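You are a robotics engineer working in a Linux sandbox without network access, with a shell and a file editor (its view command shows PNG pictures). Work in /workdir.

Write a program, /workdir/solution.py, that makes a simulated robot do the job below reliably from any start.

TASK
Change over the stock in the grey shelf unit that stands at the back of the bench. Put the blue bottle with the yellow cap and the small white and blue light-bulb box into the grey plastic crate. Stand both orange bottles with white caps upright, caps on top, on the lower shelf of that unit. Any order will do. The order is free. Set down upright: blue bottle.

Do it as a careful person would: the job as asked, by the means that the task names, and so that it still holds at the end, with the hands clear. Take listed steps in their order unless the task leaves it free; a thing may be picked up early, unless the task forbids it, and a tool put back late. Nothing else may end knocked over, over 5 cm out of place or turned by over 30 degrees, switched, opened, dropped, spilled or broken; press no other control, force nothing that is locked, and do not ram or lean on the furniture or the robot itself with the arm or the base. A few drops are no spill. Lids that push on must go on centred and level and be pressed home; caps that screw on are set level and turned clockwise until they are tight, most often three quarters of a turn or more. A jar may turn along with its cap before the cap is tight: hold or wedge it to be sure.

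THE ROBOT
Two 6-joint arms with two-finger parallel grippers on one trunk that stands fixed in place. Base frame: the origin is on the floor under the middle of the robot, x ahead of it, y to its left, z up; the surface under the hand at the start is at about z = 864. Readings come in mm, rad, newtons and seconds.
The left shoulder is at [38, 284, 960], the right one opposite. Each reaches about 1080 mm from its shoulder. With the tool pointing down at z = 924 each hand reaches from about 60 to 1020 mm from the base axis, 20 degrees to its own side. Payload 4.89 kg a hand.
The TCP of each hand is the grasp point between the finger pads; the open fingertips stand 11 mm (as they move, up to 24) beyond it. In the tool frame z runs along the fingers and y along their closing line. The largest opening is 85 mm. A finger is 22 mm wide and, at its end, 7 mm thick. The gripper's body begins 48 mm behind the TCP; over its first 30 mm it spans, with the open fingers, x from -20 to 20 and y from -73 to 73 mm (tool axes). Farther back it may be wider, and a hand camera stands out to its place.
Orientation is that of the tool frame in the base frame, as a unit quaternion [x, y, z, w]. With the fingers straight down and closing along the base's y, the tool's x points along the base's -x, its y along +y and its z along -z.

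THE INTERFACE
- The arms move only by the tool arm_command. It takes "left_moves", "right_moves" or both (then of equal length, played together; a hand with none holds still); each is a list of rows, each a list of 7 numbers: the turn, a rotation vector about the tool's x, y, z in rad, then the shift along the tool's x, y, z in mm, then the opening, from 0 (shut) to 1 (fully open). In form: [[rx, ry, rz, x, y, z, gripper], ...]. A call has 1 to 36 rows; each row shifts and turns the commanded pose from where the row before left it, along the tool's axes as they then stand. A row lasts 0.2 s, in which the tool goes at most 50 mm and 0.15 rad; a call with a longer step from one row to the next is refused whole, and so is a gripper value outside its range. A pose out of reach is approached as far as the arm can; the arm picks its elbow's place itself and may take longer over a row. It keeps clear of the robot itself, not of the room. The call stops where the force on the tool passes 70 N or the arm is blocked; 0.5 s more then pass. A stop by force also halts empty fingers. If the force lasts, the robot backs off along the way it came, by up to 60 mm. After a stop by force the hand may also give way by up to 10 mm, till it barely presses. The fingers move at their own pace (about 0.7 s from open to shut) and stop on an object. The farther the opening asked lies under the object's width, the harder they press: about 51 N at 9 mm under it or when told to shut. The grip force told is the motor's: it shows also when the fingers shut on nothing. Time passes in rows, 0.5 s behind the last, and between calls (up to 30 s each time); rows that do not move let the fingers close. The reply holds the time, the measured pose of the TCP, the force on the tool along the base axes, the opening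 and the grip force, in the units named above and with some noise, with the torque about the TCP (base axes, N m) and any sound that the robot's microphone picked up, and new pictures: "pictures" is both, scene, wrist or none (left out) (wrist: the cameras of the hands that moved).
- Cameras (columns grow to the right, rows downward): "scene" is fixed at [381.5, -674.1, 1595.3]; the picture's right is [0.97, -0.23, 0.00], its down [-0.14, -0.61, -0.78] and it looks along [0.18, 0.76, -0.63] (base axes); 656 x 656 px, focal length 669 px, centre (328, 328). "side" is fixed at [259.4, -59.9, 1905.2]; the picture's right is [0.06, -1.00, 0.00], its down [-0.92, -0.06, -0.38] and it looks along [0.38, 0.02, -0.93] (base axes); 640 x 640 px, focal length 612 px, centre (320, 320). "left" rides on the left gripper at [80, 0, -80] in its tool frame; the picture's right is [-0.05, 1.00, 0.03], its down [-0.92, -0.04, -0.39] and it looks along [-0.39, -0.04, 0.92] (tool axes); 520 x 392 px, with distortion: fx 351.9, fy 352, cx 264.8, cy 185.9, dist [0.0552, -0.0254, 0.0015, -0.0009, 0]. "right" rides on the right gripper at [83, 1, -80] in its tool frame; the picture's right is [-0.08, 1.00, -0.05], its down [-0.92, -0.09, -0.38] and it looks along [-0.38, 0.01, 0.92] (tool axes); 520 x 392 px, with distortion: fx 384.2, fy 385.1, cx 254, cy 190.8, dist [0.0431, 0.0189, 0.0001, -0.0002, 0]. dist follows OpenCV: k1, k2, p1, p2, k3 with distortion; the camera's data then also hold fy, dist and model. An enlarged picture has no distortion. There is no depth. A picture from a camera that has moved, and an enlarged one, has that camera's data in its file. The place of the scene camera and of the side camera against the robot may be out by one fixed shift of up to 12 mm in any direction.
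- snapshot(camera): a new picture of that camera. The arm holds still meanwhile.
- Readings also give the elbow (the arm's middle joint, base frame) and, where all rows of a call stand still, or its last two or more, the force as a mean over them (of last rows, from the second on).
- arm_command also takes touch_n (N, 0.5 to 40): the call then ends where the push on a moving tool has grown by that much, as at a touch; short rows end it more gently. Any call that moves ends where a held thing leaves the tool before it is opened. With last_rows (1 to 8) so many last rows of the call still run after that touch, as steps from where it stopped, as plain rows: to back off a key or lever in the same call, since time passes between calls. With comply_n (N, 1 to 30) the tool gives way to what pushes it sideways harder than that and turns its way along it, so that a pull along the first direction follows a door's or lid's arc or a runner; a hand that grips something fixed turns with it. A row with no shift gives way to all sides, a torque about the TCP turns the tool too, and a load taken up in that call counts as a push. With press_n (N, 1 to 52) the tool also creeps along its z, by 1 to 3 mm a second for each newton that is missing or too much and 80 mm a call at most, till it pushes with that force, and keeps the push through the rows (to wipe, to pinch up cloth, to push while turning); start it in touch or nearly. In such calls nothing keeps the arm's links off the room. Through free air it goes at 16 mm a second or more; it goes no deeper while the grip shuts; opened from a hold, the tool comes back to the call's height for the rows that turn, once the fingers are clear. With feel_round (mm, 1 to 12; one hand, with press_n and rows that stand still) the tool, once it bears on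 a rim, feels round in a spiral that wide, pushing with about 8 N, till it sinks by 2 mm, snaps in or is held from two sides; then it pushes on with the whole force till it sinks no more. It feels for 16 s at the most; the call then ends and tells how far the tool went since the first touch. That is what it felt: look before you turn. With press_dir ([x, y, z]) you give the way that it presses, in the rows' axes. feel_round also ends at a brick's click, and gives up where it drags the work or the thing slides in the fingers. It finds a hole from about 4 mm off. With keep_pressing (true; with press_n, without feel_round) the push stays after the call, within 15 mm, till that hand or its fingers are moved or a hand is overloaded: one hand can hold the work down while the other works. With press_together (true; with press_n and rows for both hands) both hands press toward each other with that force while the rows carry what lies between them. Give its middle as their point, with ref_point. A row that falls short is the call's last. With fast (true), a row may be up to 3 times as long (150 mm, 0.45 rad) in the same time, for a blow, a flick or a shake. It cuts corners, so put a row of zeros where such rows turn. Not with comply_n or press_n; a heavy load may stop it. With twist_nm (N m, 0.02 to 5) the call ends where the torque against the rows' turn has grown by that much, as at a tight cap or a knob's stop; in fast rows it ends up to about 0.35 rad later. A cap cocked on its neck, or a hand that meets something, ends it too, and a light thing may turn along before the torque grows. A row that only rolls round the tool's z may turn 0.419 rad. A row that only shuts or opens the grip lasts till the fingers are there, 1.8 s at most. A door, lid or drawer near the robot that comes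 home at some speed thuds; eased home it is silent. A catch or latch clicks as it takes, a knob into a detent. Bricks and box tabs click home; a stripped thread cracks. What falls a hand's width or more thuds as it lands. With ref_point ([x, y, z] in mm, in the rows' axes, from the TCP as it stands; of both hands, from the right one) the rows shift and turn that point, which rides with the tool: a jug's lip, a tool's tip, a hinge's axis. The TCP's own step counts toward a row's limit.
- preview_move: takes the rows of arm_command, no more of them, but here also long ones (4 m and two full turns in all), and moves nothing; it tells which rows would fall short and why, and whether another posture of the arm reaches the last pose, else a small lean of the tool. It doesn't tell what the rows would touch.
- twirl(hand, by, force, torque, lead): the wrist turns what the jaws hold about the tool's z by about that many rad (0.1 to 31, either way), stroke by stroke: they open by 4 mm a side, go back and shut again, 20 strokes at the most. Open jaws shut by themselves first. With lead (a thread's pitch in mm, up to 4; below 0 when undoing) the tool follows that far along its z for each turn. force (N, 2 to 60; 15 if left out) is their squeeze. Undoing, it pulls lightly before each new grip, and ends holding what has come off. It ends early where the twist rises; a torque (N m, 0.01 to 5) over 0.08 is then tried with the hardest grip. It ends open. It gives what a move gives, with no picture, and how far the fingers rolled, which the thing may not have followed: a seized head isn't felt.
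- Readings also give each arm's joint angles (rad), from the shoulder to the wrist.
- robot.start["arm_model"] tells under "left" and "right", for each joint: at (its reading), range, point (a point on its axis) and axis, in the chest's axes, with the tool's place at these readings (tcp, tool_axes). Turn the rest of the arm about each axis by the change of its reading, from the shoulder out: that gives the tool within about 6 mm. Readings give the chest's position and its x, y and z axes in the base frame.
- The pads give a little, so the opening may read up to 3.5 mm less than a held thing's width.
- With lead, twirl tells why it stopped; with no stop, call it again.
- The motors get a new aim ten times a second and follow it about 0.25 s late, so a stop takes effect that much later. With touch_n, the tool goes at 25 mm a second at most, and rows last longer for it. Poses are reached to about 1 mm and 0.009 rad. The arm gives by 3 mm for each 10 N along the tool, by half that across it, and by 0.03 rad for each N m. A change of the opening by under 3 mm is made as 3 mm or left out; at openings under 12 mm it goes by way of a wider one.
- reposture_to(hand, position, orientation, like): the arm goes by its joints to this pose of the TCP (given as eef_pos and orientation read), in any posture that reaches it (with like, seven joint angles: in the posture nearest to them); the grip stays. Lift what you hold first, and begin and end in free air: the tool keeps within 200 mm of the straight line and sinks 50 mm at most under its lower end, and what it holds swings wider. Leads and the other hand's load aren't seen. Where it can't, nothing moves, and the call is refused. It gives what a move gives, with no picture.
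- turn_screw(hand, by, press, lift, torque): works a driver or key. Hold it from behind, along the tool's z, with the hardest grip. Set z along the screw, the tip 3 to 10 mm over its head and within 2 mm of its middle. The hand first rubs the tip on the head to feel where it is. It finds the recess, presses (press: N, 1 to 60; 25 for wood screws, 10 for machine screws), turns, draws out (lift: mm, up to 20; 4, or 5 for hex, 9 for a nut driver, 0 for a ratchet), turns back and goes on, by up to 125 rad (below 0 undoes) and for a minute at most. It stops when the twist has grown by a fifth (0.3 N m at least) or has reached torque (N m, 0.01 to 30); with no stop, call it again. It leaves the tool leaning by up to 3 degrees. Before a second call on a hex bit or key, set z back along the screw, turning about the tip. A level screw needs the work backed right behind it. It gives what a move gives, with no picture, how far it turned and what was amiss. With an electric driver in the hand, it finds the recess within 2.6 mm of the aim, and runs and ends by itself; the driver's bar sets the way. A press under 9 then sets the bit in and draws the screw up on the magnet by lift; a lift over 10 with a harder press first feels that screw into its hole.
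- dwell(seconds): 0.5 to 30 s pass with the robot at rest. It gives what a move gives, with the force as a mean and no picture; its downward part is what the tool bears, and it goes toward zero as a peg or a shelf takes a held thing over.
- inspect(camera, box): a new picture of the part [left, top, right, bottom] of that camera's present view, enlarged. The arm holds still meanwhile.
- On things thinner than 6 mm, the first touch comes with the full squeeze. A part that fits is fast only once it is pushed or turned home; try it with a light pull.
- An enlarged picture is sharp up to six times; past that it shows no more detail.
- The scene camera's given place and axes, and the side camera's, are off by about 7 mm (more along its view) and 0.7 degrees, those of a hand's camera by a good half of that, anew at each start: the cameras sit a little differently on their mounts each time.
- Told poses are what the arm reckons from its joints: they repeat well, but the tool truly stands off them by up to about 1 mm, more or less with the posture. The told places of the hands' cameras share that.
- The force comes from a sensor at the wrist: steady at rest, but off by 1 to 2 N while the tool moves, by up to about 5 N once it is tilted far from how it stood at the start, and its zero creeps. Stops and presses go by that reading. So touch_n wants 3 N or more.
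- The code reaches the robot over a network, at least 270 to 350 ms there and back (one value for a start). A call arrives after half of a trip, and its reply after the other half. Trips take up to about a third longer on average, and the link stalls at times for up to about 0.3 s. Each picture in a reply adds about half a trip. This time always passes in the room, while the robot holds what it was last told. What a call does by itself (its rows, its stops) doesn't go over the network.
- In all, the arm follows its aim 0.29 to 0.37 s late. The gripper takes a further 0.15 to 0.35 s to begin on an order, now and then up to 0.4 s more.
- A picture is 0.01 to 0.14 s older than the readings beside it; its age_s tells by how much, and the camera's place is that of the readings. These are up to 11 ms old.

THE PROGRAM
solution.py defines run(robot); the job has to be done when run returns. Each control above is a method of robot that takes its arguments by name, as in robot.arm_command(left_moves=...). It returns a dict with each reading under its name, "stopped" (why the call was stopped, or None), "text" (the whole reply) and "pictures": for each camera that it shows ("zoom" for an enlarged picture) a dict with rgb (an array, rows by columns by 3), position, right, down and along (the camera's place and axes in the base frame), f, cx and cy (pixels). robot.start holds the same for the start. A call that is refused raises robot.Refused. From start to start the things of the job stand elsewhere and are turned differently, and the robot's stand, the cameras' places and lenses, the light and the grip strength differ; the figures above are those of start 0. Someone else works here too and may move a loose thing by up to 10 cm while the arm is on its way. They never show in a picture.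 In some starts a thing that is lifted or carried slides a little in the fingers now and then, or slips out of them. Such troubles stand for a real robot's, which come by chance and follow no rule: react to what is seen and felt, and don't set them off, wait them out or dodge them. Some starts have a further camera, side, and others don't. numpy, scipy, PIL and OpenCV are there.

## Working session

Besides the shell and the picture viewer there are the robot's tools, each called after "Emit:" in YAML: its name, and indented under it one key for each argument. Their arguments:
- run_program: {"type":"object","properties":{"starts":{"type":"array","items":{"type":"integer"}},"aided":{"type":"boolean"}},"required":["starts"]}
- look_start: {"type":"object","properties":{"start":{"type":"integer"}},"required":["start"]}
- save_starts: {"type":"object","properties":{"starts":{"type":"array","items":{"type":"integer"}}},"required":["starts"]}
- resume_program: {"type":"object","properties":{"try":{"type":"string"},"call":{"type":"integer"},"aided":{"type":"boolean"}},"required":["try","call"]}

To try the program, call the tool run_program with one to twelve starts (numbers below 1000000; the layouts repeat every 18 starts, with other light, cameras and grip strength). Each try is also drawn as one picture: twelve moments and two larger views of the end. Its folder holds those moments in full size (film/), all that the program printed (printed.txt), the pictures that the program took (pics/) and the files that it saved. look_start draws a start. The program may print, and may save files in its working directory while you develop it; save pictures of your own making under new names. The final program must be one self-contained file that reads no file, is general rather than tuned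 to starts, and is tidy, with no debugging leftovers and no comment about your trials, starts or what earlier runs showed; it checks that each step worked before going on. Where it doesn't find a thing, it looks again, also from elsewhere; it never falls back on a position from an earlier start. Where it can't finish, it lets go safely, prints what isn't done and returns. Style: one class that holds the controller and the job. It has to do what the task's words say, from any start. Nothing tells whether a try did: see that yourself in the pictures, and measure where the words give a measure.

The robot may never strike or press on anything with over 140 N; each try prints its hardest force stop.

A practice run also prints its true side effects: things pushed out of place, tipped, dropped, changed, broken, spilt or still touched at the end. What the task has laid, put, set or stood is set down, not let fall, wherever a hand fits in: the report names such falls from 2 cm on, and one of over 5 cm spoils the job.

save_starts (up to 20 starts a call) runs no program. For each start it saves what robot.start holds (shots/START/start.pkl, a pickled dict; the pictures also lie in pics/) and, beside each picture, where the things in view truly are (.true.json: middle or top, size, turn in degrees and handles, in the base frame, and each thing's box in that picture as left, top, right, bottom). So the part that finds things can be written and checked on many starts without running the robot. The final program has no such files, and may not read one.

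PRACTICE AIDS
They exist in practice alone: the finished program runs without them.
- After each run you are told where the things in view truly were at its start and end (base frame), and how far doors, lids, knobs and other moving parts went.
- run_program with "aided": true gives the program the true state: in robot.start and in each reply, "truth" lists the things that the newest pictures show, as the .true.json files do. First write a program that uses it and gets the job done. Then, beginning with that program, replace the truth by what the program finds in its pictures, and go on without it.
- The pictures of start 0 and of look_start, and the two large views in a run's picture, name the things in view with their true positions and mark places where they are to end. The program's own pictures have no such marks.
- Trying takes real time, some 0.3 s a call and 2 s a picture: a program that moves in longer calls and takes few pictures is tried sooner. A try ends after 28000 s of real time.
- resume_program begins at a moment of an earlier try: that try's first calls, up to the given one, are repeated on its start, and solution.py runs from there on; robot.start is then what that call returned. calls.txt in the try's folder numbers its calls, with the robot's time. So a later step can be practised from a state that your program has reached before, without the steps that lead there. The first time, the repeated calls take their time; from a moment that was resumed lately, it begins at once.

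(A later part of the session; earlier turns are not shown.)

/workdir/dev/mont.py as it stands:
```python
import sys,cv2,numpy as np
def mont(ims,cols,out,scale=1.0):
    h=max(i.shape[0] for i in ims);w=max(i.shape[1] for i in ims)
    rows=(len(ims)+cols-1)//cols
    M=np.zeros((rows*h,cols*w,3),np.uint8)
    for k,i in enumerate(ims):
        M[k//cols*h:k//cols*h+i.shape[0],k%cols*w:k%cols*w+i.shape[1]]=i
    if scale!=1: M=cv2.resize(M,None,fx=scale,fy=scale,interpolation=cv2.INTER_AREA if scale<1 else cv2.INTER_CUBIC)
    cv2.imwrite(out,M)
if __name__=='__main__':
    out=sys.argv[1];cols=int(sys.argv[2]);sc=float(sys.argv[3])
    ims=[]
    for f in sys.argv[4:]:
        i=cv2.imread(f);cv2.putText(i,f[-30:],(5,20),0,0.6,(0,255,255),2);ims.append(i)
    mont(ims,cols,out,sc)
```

View /workdir/pics/m1.png

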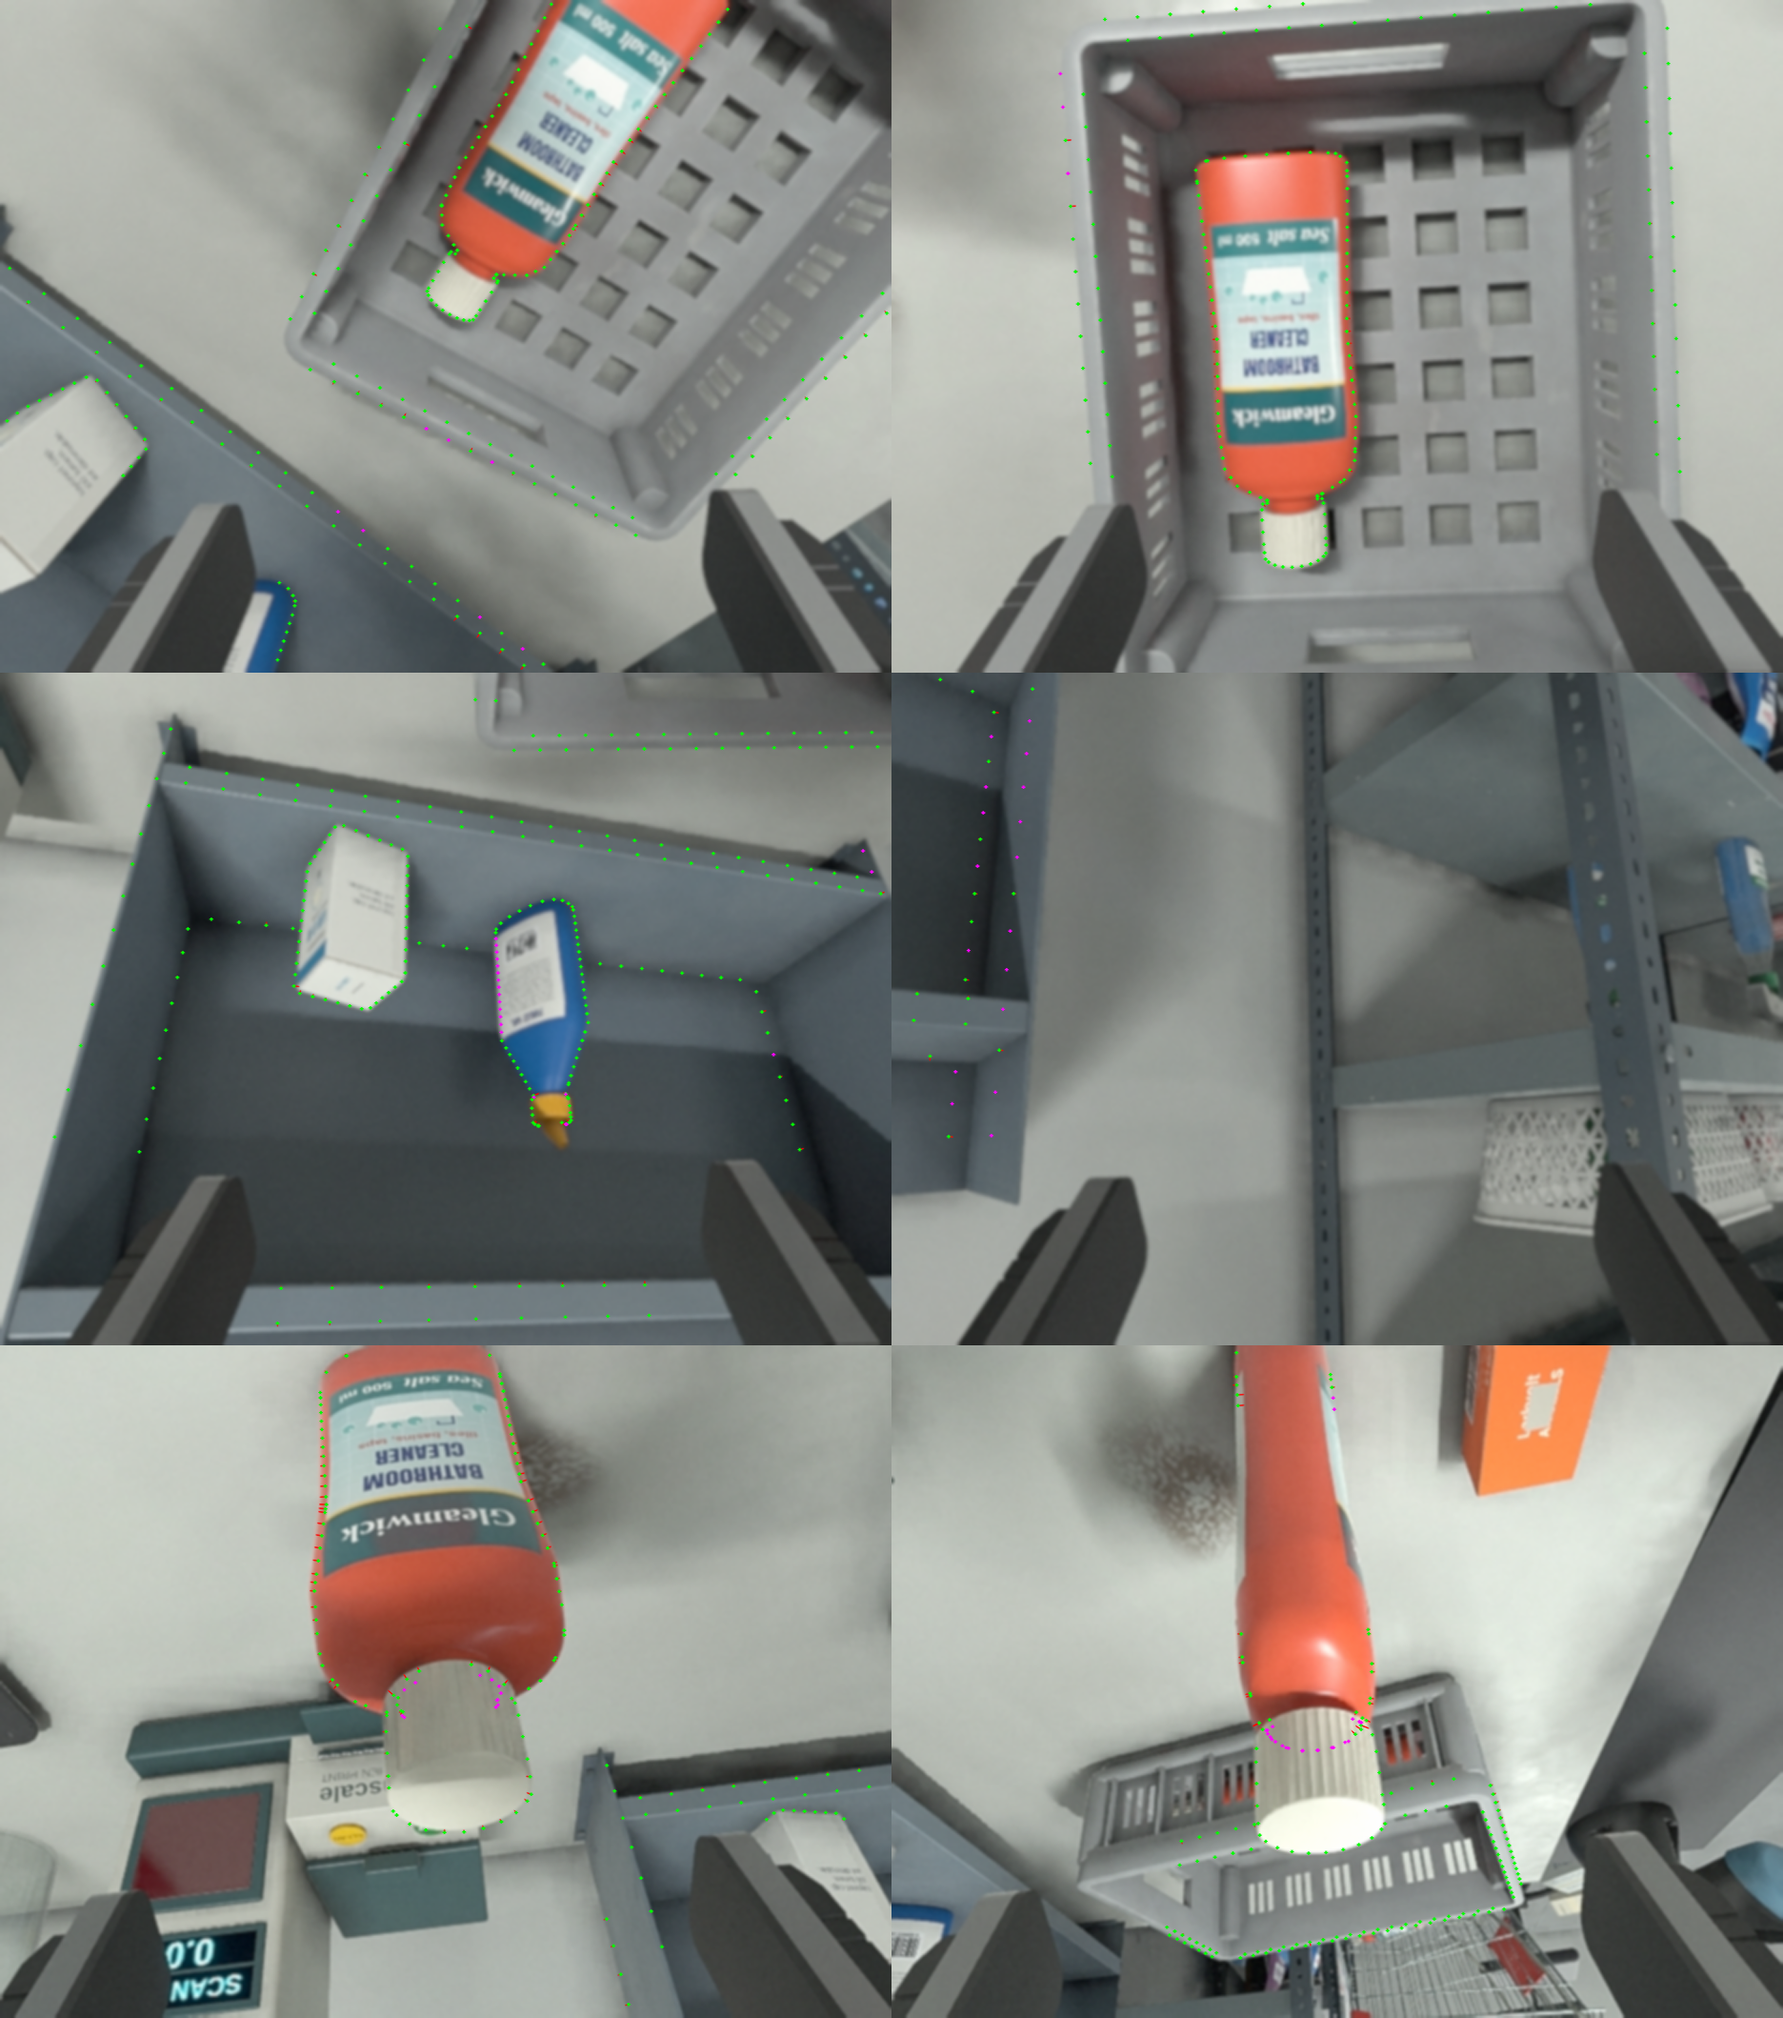

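View /workdir/pics/m2.png

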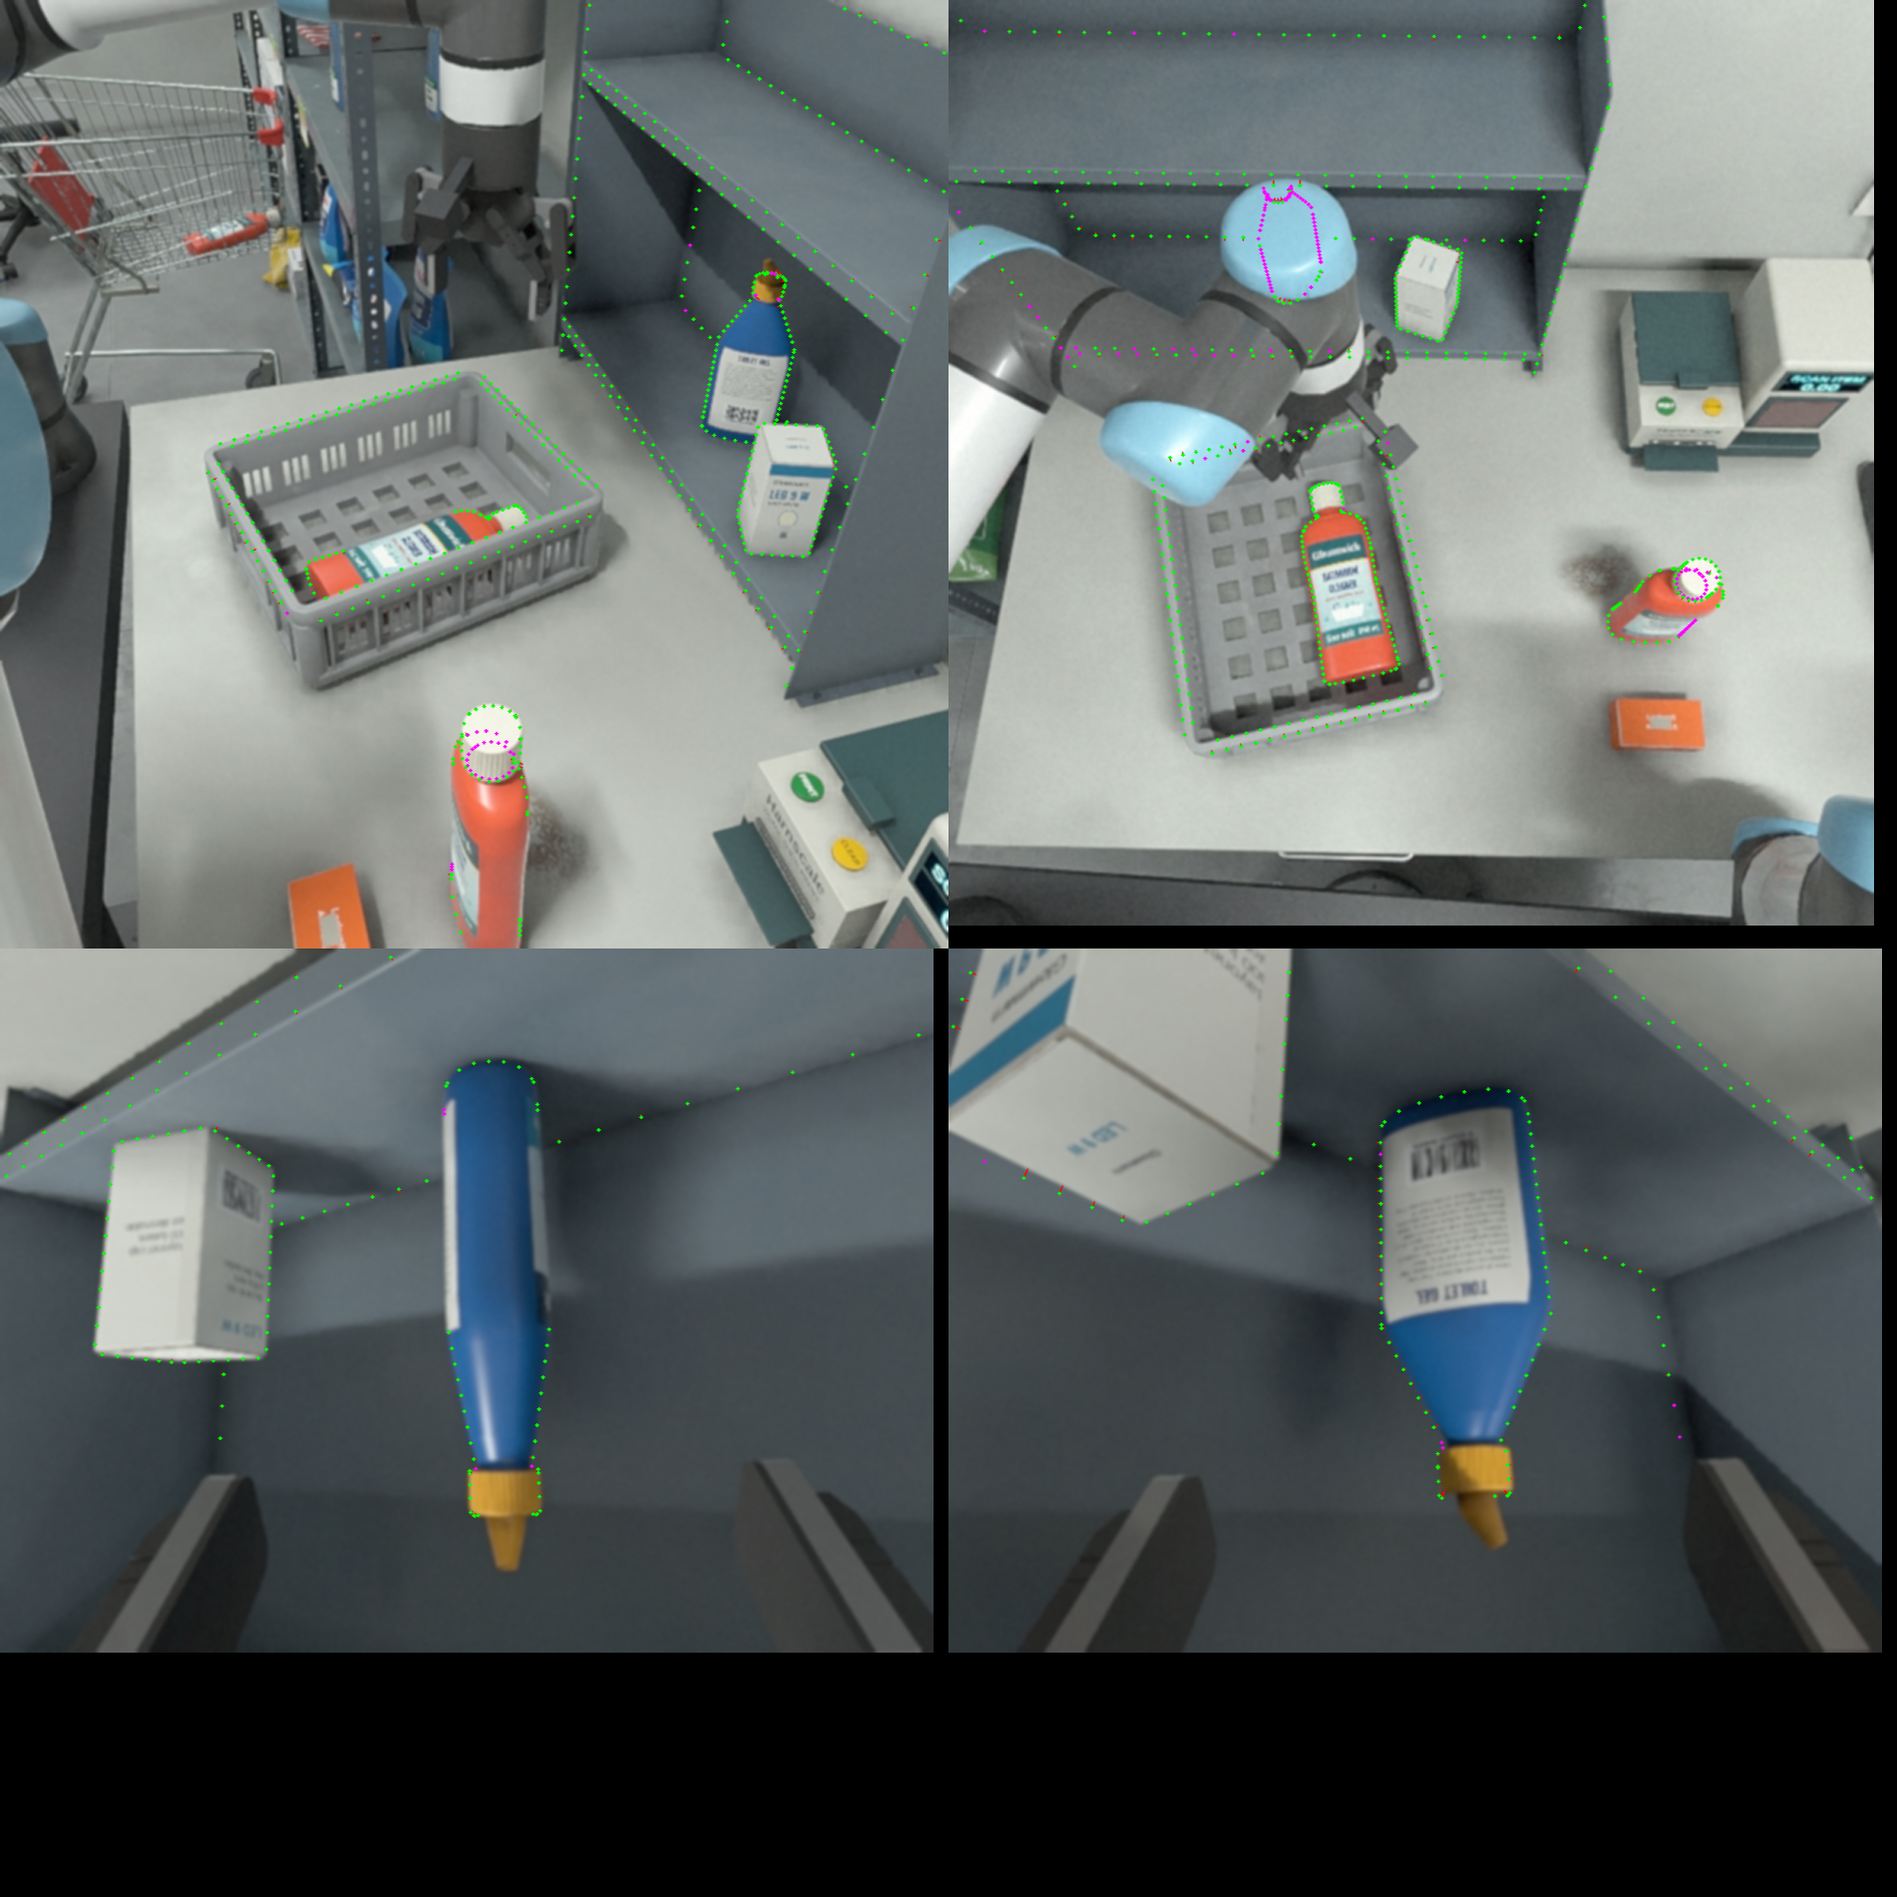

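```bash
cd /workdir && ls . dev src runs && cat src/a_head.py src/b_shapes.py
```

```text
.:
dev
pics
runs
shots
solution.py
src
start0

dev:
base.py
cal0.py
mont.py
rect.py
tr.py
tri.py
v0.py

runs:
003_start12
004_start0
005_start0

src:
a_head.py
b_shapes.py
"""Change over the stock of a shelf unit with a two-armed robot.

Things are found by fitting their shapes to the pictures, arm moves are planned round
them, and every pick and set-down is checked by sight and by feel.

Lengths are in mm, angles in rad, forces in N. A pose is a 4 x 4 matrix; a thing's own
origin is the middle of its foot. The jaws always close along a level line, so the state
of a hand is (x, y, z, heading, pitch), with the pitch measured down from level.
"""
from itertools import product
from types import SimpleNamespace

import cv2
import numpy as np
from scipy.ndimage import maximum_filter1d
from scipy.spatial.transform import Rotation

DEG = np.pi / 180
UP = np.array([0.0, 0.0, 1.0])
HANDS = ("left", "right")

SHELF_TOP = 70
CRATE_FLOOR = 12

# What is seen at an outline or on a surface, and the mix of red, green and blue that shows it.
ORANGE, BLUE, YELLOW, WHITE, GREY, LABEL = range(6)
CONTRAST = np.array([[1, -.5, -.5], [-1, 0, 1], [1, 0, -1], [.2, .4, .4], [.2, .4, .4], [0, 0, 0]],
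                    np.float32)


def unit(vectors):
    return vectors / (np.linalg.norm(vectors, axis=-1, keepdims=True) + 1e-9)


def wrap(angle):
    return (angle + np.pi) % (2 * np.pi) - np.pi


def grid(*axes):
    """Every combination of the given values, one to a row."""
    return np.stack(np.meshgrid(*axes, indexing="ij"), -1).reshape(-1, len(axes)).astype(float)


def make_pose(place=(0, 0, 0), turn=(0, 0, 0)):
    """Poses from places and rotation vectors."""
    place, turn = np.broadcast_arrays(np.asarray(place, float), np.asarray(turn, float))
    pose = np.zeros(place.shape[:-1] + (4, 4))
    pose[..., :3, :3] = Rotation.from_rotvec(turn.copy()).as_matrix()
    pose[..., :3, 3] = place
    pose[..., 3, 3] = 1
    return pose


def level_pose(rows):
    """Poses from rows of (x, y, z, yaw)."""
    return make_pose(rows[..., :3], rows[..., 3:] * UP)


def turned(pose, vectors):
    return vectors @ np.swapaxes(pose[..., :3, :3], -1, -2)


def placed(pose, points):
    return turned(pose, points) + (pose[..., None, :3, 3] if np.ndim(points) > 1 else pose[..., :3, 3])


def turn_of(pose):
    return Rotation.from_matrix(pose[..., :3, :3]).as_rotvec()


inverse = np.linalg.inv


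def outline_rows(first, second, first_normal, second_normal, colour):
    """Rows of two neighbouring surface points with their normals and a colour.

    An outline runs between the two wherever only one of them faces the camera."""
    parts = np.broadcast_arrays(first, second, first_normal, second_normal)
    colour = np.broadcast_to(colour, parts[0].shape[:-1])[..., None]
    return np.concatenate([*parts, colour], -1).reshape(-1, 13).astype(np.float32)


def along_line(start, end, step):
    count = max(1, round(np.linalg.norm(np.subtract(end, start)) / step))
    return np.linspace(start, end, 2 * count + 1)[1::2]


def creases(lines, step):
    """Outline rows for straight edges that show from every side."""
    rows = []
    for start, end in lines:
        points = along_line(start, end, step)
        way = unit(np.subtract(end, start))
        one = unit(np.cross(way, [1, 2, 3]))
        other = np.cross(way, one)
        rows += [outline_rows(points, points, one, other, GREY),
                 outline_rows(points, points, other, -one, GREY)]
    return np.vstack(rows)


def cuboid(low, high, colour, step):
    """Outline rows and surface rows (point, normal times area, colour) of a block."""
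    middle, half = np.add(low, high) / 2, np.diag(np.subtract(high, low) / 2)
    outline, surface = [], []
    for axis, sign in product(range(3), (1, -1)):
        out, across, way = sign * half[axis], half[axis - 1], half[axis - 2]
        for side in (across, -across):
            points = middle + out + side + along_line(-way, way, step)
            outline.append(outline_rows(points, points, unit(out), unit(side), colour))
        area = np.linalg.norm(across) * np.linalg.norm(way) / 4
        surface += [[*middle + out + a * across + b * way, *unit(out) * area, colour]
                    for a, b in product((-.8, -.27, .27, .8), repeat=2)]
    return np.vstack(outline), np.array(surface, np.float32)


def bottle(sections, label):
    """Outline and surface rows of a bottle.

    Sections are (z, half width, half thickness, squareness, colour); the label on both
    flat faces is (half width, lowest z, highest z)."""
    sections = np.array(sections, float)
    rings = [np.linspace(a, b, int(np.linalg.norm(b[:2] - a[:2]) // 8) + 1, endpoint=False)
             for a, b in zip(sections, sections[1:])]
    colour = np.concatenate([[ring[0, 4]] * len(ring) for ring in rings])
    z, wide, thick, power = np.vstack(rings).T[:4, :, None]
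    angle = np.arange(40) * np.pi / 20
    cos, sin = np.cos(angle), np.sin(angle)
    radius = (abs(cos) ** power + abs(sin) ** power) ** (-1 / power)
    points = np.stack([wide * radius * cos, thick * radius * sin, z + 0 * cos], -1)
    around = (np.roll(points, -1, 1) - np.roll(points, 1, 1)) / 2
    rises = unit(np.diff(points, axis=0))
    normals = unit(np.cross(around, np.vstack([rises[:1], rises]) + np.vstack([rises, rises[-1:]])))
    areas = np.linalg.norm(np.cross(around, np.gradient(points, axis=0)), axis=-1, keepdims=True)
    colour = np.where((abs(points[..., 0]) < label[0]) & (z > label[1]) & (z < label[2]),
                      LABEL, colour[:, None])
    outline = np.vstack([
        outline_rows(points, np.roll(points, 1, 1), normals, np.roll(normals, 1, 1), colour),
        outline_rows(points[:-1], points[1:], normals[:-1], normals[1:], colour[:-1])[::2]])
    surface = np.dstack([points, 3 * normals * areas, colour]).reshape(-1, 7)[::3]
    return outline[outline[:, 12] != LABEL], surface.astype(np.float32)


def shelf_outline():
    """The shelf unit; x points into it, and the origin is on the bench under its middle."""
    lines = [((-85, -295, z), (-85, 295, z)) for z in (55, 70, 385, 400)]
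    lines += [((85, -295, z), (85, 295, z)) for z in (70, 400, 500)]
    for y in (-301, 301):
        lines += [((-86, y, 10), (-86, y, 500)), ((-86, y, 500), (86, y, 500)),
                  ((86, y, 70), (86, y, 500))]
    return creases(lines, 25)


def crate_outline():
    lines = []
    for sign, (x, y) in product((1, -1), [(155, 125)]):
        lines += [((sign * x, 15 - y, 110), (sign * x, y - 15, 110)),
                  ((15 - x, sign * y, 110), (x - 15, sign * y, 110))]
    rim = cuboid((-165, -135, 96), (165, 135, 110), GREY, 15)[0]
    return np.vstack([creases(lines, 15), rim[(abs(rim[:, 0]) < 150) | (abs(rim[:, 1]) < 120)]])


def shape(rows, blocks, **facts):
    return SimpleNamespace(outline=rows[0], surface=rows[1], blocks=np.array(blocks, float), **facts)


# Blocks are (lowest corner, highest corner) in the thing's own frame.
SHELF = shape((shelf_outline(), None), [
    [(-85, -300, 55), (85, 300, 70)], [(-85, -300, 385), (85, 300, 400)],
    [(-86, -303, 0), (86, -300, 500)], [(-86, 300, 0), (86, 303, 500)],
    [(85, -303, 0), (88, 303, 500)]])
CRATE = shape((crate_outline(), None), [
    [(-160, -130, 0), (160, 130, CRATE_FLOOR)],
    [(-165, -135, 0), (-154, 135, 110)], [(154, -135, 0), (165, 135, 110)],
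    [(-165, -135, 0), (165, -124, 110)], [(-165, 124, 0), (165, 135, 110)]])
CLEANER = shape(
    bottle([(0, 30, 12, 2.8, ORANGE), (0, 39, 19, 2.8, ORANGE), (4, 43, 22.5, 2.8, ORANGE),
            (25, 42, 22, 2.8, ORANGE), (100, 37.5, 19.5, 2.8, ORANGE), (150, 40, 21, 2.8, ORANGE),
            (175, 38, 21, 2.8, ORANGE), (185, 32, 19, 2.5, ORANGE), (192, 20, 16, 2.2, ORANGE),
            (195, 15, 15, 2, ORANGE), (200, 15, 15, 2, LABEL), (200, 18.5, 18.5, 2, GREY),
            (229, 18.3, 18.3, 2, GREY), (230, 17, 17, 2, GREY), (230, 0, 0, 2, GREY)], (36, 37, 163)),
    [[(-43, -23, 0), (43, 23, 190)], [(-18, -18, 190), (18, 18, 230)]])
GEL = shape(
    bottle([(0, 28, 12, 2.5, BLUE), (0, 37, 20, 2.5, BLUE), (3, 40, 22.5, 2.5, BLUE),
            (115, 40, 22.5, 2.5, BLUE), (170, 13, 13, 2, BLUE), (175, 12, 12, 2, LABEL),
            (175, 15, 15, 2, YELLOW), (192, 15, 15, 2, YELLOW), (193, 14, 14, 2, YELLOW),
            (193, 7, 7, 2, LABEL), (215, 3, 3, 2, LABEL)], (35, 12, 112)),
    [[(-40, -23, 0), (40, 23, 128)], [(-32, -20, 128), (32, 20, 152)], [(-15, -15, 152), (15, 15, 215)]])
BULB = shape(cuboid((-30, -30, 0), (30, 30, 115), WHITE, 10), [[(-30, -30, 0), (30, 30, 115)]])
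BATTERIES = shape(cuboid((-47, -26, 0), (47, 26, 40), ORANGE, 10), [[(-48, -26, 0), (48, 26, 40)]])
```

```bash
cd /workdir && cat dev/v0.py dev/cal0.py dev/base.py dev/tr.py
```

```text
class V:
    def __init__(self):
        self.mounts = {c: np.eye(4) for c in ("left", "right", "scene", "side")}
    def make_view(self, camera, picture):
        told = make_pose(picture["position"])
        told[:3, :3] = np.column_stack([picture[axis] for axis in ("right", "down", "along")])
        rgb = picture["rgb"].astype(np.float32)
        robot=np.full(rgb.shape[:2], np.inf, np.float32)
        if camera in HANDS: robot[280:,:160]=1;robot[280:,390:]=1
        return SimpleNamespace(camera=camera, told=inverse(told), focal=picture["f"],
                               centre=np.array([picture["cx"], picture["cy"]], np.float32) - .5,
                               rgb=cv2.GaussianBlur(rgb, (0, 0), .8), robot=robot)
    def into(self, view):
        return self.mounts[view.camera] @ view.told
    @staticmethod
    def pixels(view, points):
        return view.centre + view.focal * points[..., :2] / np.maximum(points[..., 2:], 1)
    def lookup(self, view, points):
        u, v = np.moveaxis(np.rint(self.pixels(view, points)).astype(np.int32), -1, 0)
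        height, width = view.robot.shape
        inside = (u > 1) & (u < width - 2) & (v > 1) & (v < height - 2) & (points[..., 2] > 15)
        u, v = u * inside, v * inside
        return v, u, inside & (view.robot[v, u] > points[..., 2])
    def depth(self, view, rays, things):
        nearest = np.full(len(rays), np.inf)
        for thing in things:
            back = inverse(self.into(view) @ thing.pose)
            slope = 1 / (turned(back, rays).T + 1e-9)
            for low, high in thing.shape.blocks - back[:3, 3]:
                one, other = low[:, None] * slope, high[:, None] * slope
                enter, leave = np.minimum(one, other).max(0), np.maximum(one, other).min(0)
                nearest = np.where((enter < leave) & (enter > 0), np.minimum(nearest, enter), nearest)
        return nearest
    @staticmethod
    def contour(rows, poses):
        eye = -np.einsum("...ji,...j->...i", poses[..., :3, :3], poses[..., :3, 3])
        one = eye @ rows[:, 6:9].T - (rows[:, 0:3] * rows[:, 6:9]).sum(1)
        other = eye @ rows[:, 9:12].T - (rows[:, 3:6] * rows[:, 9:12]).sum(1)
        part = (abs(one) / (abs(one) + abs(other) + 1e-9))[..., None]
        points = placed(poses, rows[:, 0:3] + part * (rows[:, 3:6] - rows[:, 0:3]))
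        normals = turned(poses, rows[:, 6:9] + part * (rows[:, 9:12] - rows[:, 6:9]))
        return points, normals[..., :2], one * other < 0
    def visible(self, thing, view):
        rows = thing.shape.outline
        points, normals, on = self.contour(rows, self.into(view) @ thing.pose)
        on &= self.lookup(view, points)[2]
        hiding = [t for t in self.things if t is not thing or t.shape.surface is None]
        on[on] = self.depth(view, points[on] / points[on, 2:], hiding) > points[on, 2] - 14
        return points[on], unit(normals[on]), rows[on, 12].astype(int)
    def edges(self, thing, view, reach):
        points, normals, colours = self.visible(thing, view)
        if len(points) < 8:
            return None
        scale = view.focal / np.median(points[:, 2])
        span = int(np.clip(reach * scale, 3, 45))
        steps = np.arange(-span - 2, span + 3)
        spots = self.pixels(view, points)[:, None] + steps[:, None] * normals[:, None]
        sideways = (normals[:, ::-1] * [1, -1])[:, None]
        strip = sum(cv2.remap(view.rgb, (spots + shift * sideways).astype(np.float32), None,
                              cv2.INTER_LINEAR, borderMode=cv2.BORDER_REPLICATE) for shift in (-2, 0, 2)) / 3
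        fall = -np.gradient(np.einsum("nkc,nc->nk", strip, CONTRAST[colours]), axis=1)
        fall = np.maximum(fall, -fall * np.select([colours == GREY, colours == WHITE], [1, .3])[:, None])
        before, here, after = fall[:, :-2], fall[:, 1:-1], fall[:, 2:]
        peaks = here / (here + 4) * ((here >= before) & (here > after) & (here > .8))
        exact = steps[1:-1] + np.clip((after - before) / (2 * (2 * here - before - after) + 1e-6), -.5, .5)
        soft = np.max([maximum_filter1d(peaks, 2 * k + 1, axis=1) * np.exp(-(k / (1 + span / 6)) ** 2)
                       for k in range(2 + span // 3)], 0)
        shifts = grid(*[np.linspace(-span, span, 21)] * 2)
        shifts = shifts[np.linalg.norm(shifts, axis=1) <= span]
        index = np.arange(len(points))
        votes = soft[index, np.rint(shifts @ normals.T).astype(int) + span + 1].mean(1)
        shift = shifts[np.argmax(votes * (1 - .15 * (shifts ** 2).sum(1) / span ** 2))]
        weight = peaks * np.exp(-((exact - (normals @ shift)[:, None]) / (1.5 + span / 3)) ** 2)
        best = weight.argmax(1)
        return SimpleNamespace(points=points, normals=normals, offset=exact[index, best],
                               weight=weight[index, best], scale=scale, colours=colours)
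    def fit(self, things, views, reaches, cameras=()):
        size = 6 * (len(things) + len(cameras))
        spread = [t.spread for t in things] + [[.007]*3+[4]*3 if c in HANDS else [.013]*3+[12]*3 for c in cameras]
        prior = np.diag(np.concatenate(spread) ** -2.0)
        total = np.concatenate([np.zeros(6 * len(things))] + [np.r_[turn_of(self.mounts[c]), self.mounts[c][:3, 3]] for c in cameras])
        for reach in reaches:
            slopes, offsets, weights = [], [], []
            for (number, thing), view in product(enumerate(things), views):
                found = self.edges(thing, view, reach)
                if found is None:
                    continue
                x = found.points
                pull = np.c_[found.normals, -(found.normals * x[:, :2]).sum(1) / x[:, 2]] * view.focal / x[:, 2:]
                back = inverse(self.into(view) @ thing.pose)
                slope = np.zeros((len(x), size // 6, 6))
                slope[:, number] = np.c_[np.cross(placed(back, x), turned(back, pull)), turned(back, pull)]
                if view.camera in cameras:
                    slope[:, len(things) + cameras.index(view.camera)] = np.c_[np.cross(x, pull), pull]
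                noise = np.hypot(.6, .6 * found.scale)
                slopes.append(slope.reshape(-1, size) / noise)
                offsets.append(found.offset / noise)
                weights.append(found.weight * min(1, 40 / len(x)))
            slope, offset, weight = np.vstack(slopes), np.concatenate(offsets), np.concatenate(weights)
            trust = weight
            for tolerance in (6, 3, 2, 1.5, 1.5):
                step = np.linalg.solve(slope.T * trust @ slope + prior, slope.T @ (trust * offset) - prior @ total)
                trust = weight / (1 + ((offset - slope @ step) / tolerance) ** 2) ** 2
            total += step
            moves = make_pose(step.reshape(-1, 6)[:, 3:], step.reshape(-1, 6)[:, :3])
            for thing, move in zip(things, moves):
                thing.pose = thing.pose @ move
            for camera, move in zip(cameras, moves[len(things):]):
                self.mounts[camera] = move @ self.mounts[camera]
def draw(S,view,things,s=2,reach=3):
    im=(255*(np.clip(view.rgb[...,::-1],0,255)/255)**.75).astype('uint8');im=cv2.resize(im,None,fx=s,fy=s,interpolation=cv2.INTER_CUBIC)
    for t in things:
        e=S.edges(t,view,reach)
        if e is None: continue
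        for p,n,o,w in zip(S.pixels(view,e.points),e.normals,e.offset,e.weight):
            a=tuple(((p+.5)*s*16-8).astype(int));b=tuple(((p+.5+n*o)*s*16-8).astype(int))
            if w>.05: cv2.line(im,a,b,(0,0,255),1,cv2.LINE_AA,4)
            cv2.circle(im,a,20,(0,255,0) if w>.05 else (255,0,255),-1,cv2.LINE_AA,4)
    return im
import sys,pickle;sys.path.insert(0,'/workdir/dev')
from mont import mont
for f in ('src/a_head.py','src/b_shapes.py','dev/v0.py'): exec(open('/workdir/'+f).read())
np.set_printoptions(suppress=True,precision=2,linewidth=150)
D=pickle.load(open('/workdir/runs/005_start0/data.pkl','rb'))
S=V();views=[S.make_view(d[0],d[1]) for d in D]
T=lambda sh,p,sp=[.001,.001,.1,30,30,10]:SimpleNamespace(shape=sh,pose=p,spread=sp)
lp=lambda *a:level_pose(np.array([*a[:3],a[3]*DEG]))
shelf=T(SHELF,lp(864,125,864,3));crate=T(CRATE,lp(487,86,864,16));gel=T(GEL,lp(886,128,934,151));bulb=T(BULB,lp(843,-43,934,-17))
o1=T(CLEANER,lp(479,-321,864,-89));o2=T(CLEANER,lp(502,36,899,-74)@make_pose(turn=(-np.pi/2,0,0))@make_pose((0,0,-113)),[.01,.1,.01,30,10,30])
S.things=[shelf,crate,gel,bulb,o1,o2]
use=[views[i] for i in (1,3,7,8,9,12,13,14,15,17,18,19,20,21,22,23,24)]
S.fit([shelf,crate,bulb],use,(25,15,8,5,3,3),['left','right','scene','side'])
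S.fit([gel,o1,o2],use,(8,5,3,3))
for t in S.things: print(t.pose[:3,3],turn_of(t.pose)/DEG)
print(placed(o2.pose,np.array([0,0,215.])))
for c,m in S.mounts.items(): print(c,m[:3,3],turn_of(m)/DEG)
if __name__=='__main__':
    mont([draw(S,views[i],S.things,1.8) for i in (3,15,19,17,8,9)],2,'/workdir/pics/m1.png')
    mont([draw(S,views[i],S.things,1.45 if i in(12,13) else 1.8) for i in (12,13,22,23)],2,'/workdir/pics/m2.png')
import numpy as np, pickle, time
from scipy.spatial.transform import Rotation as Rot
def frame(h,p):
    h,p=np.radians(h),np.radians(p)
    z=np.array([np.cos(p)*np.cos(h),np.cos(p)*np.sin(h),-np.sin(p)]);y=np.array([-np.sin(h),np.cos(h),0])
    return np.column_stack([np.cross(y,z),y,z])
class B:
    def __init__(s,robot):
        s.r=robot;s.last=robot.start;s.grip=dict(left=1.,right=1.);s.T=robot.start.get('truth',[])
        s.hp={'left':(0,90),'right':(0,90)}
    def pose(s,h): return np.array(s.last[h+'_eef_pos']),Rot.from_quat(s.last[h+'_orientation']).as_matrix()
    def cmd(s,**k):
        s.last=s.r.arm_command(**k)
        if s.last['stopped']: print('STOP',s.last['stopped'])
        if s.last.get('truth'): s.T=s.last['truth']
        return s.last
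    def go(s,h,*wps,step=40,rs=0.13,**k):
        p,R=s.pose(h);rows=[];cur=np.r_[p,s.hp[h]]
        for w in wps:
            w=np.array(w,float);n=int(max(np.linalg.norm(w[:3]-cur[:3])/step,np.radians(np.linalg.norm(w[3:]-cur[3:]))/rs))+1
            for i in range(1,n+1):
                q=cur+(w-cur)*i/n;R2=frame(*q[3:])
                rows.append([*map(float,Rot.from_matrix(R.T@R2).as_rotvec()),*map(float,R.T@(q[:3]-p)),s.grip[h]]);p,R=q[:3],R2
            cur=w
        s.hp[h]=tuple(cur[3:])
        pics=k.pop('pictures',None)
        for i in range(0,len(rows),36):
            kk=dict(k)
            if pics and i+36>=len(rows): kk['pictures']=pics
            if s.cmd(**{h+'_moves':rows[i:i+36]},**kk)['stopped']: break
        p2,R2=s.pose(h)
        print(h,'go',cur.round(),'err',(p2-p).round(1),np.degrees(Rot.from_matrix(R.T@R2).as_rotvec()).round(2),'q',s.last[h+'_joint angles'],'F',s.last[h+'_ft_force'],'M',s.last[h+'_moment'],'w',s.last[h+'_grip_width'],s.last[h+'_grip_force'],'t',s.last['t'])
    def jaw(s,h,g,**k):
        s.grip[h]=g; s.cmd(**{h+'_moves':[[0,0,0,0,0,0,g]]*3},**k)
        print(h,'jaw',g,s.last[h+'_eef_pos'],'F',s.last[h+'_ft_force'],'M',s.last[h+'_moment'],'w',s.last[h+'_grip_width'],s.last[h+'_grip_force'])
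    def things(s):
        T=s.T
        return T['things'] if isinstance(T,dict) else T
    def show(s,n):
        for t in s.things():
            if n in t['name']: print('   ',{k:v for k,v in t.items() if k not in('box','size')})
import json,glob,pickle,sys
def truth(s):
    T=[]
    for f in glob.glob(f'/workdir/shots/{s}/pics/*.true.json'):
        for t in json.load(open(f))['things']:
            t={k:v for k,v in t.items() if k!='box'}
            if t not in T: T.append(t)
    return sorted(T,key=lambda t:t['name'])
if __name__=='__main__':
  for s in sys.argv[1:]:
    d=pickle.load(open(f'/workdir/shots/{s}/start.pkl','rb'))
    print('==',s,d['left_eef_pos'],d['right_eef_pos'],d['chest position'],d['pictures']['scene']['position'],list(d['pictures']))
    for t in truth(s):
        if 'cap' in t['name']: continue
        print('  ',t['name'][:18].ljust(18),*[str([int(x) for x in t[k]] if isinstance(t[k],list) else int(t[k])).replace(' ','') for k in ('centre','top','size','yaw','tilt') if k in t])
```

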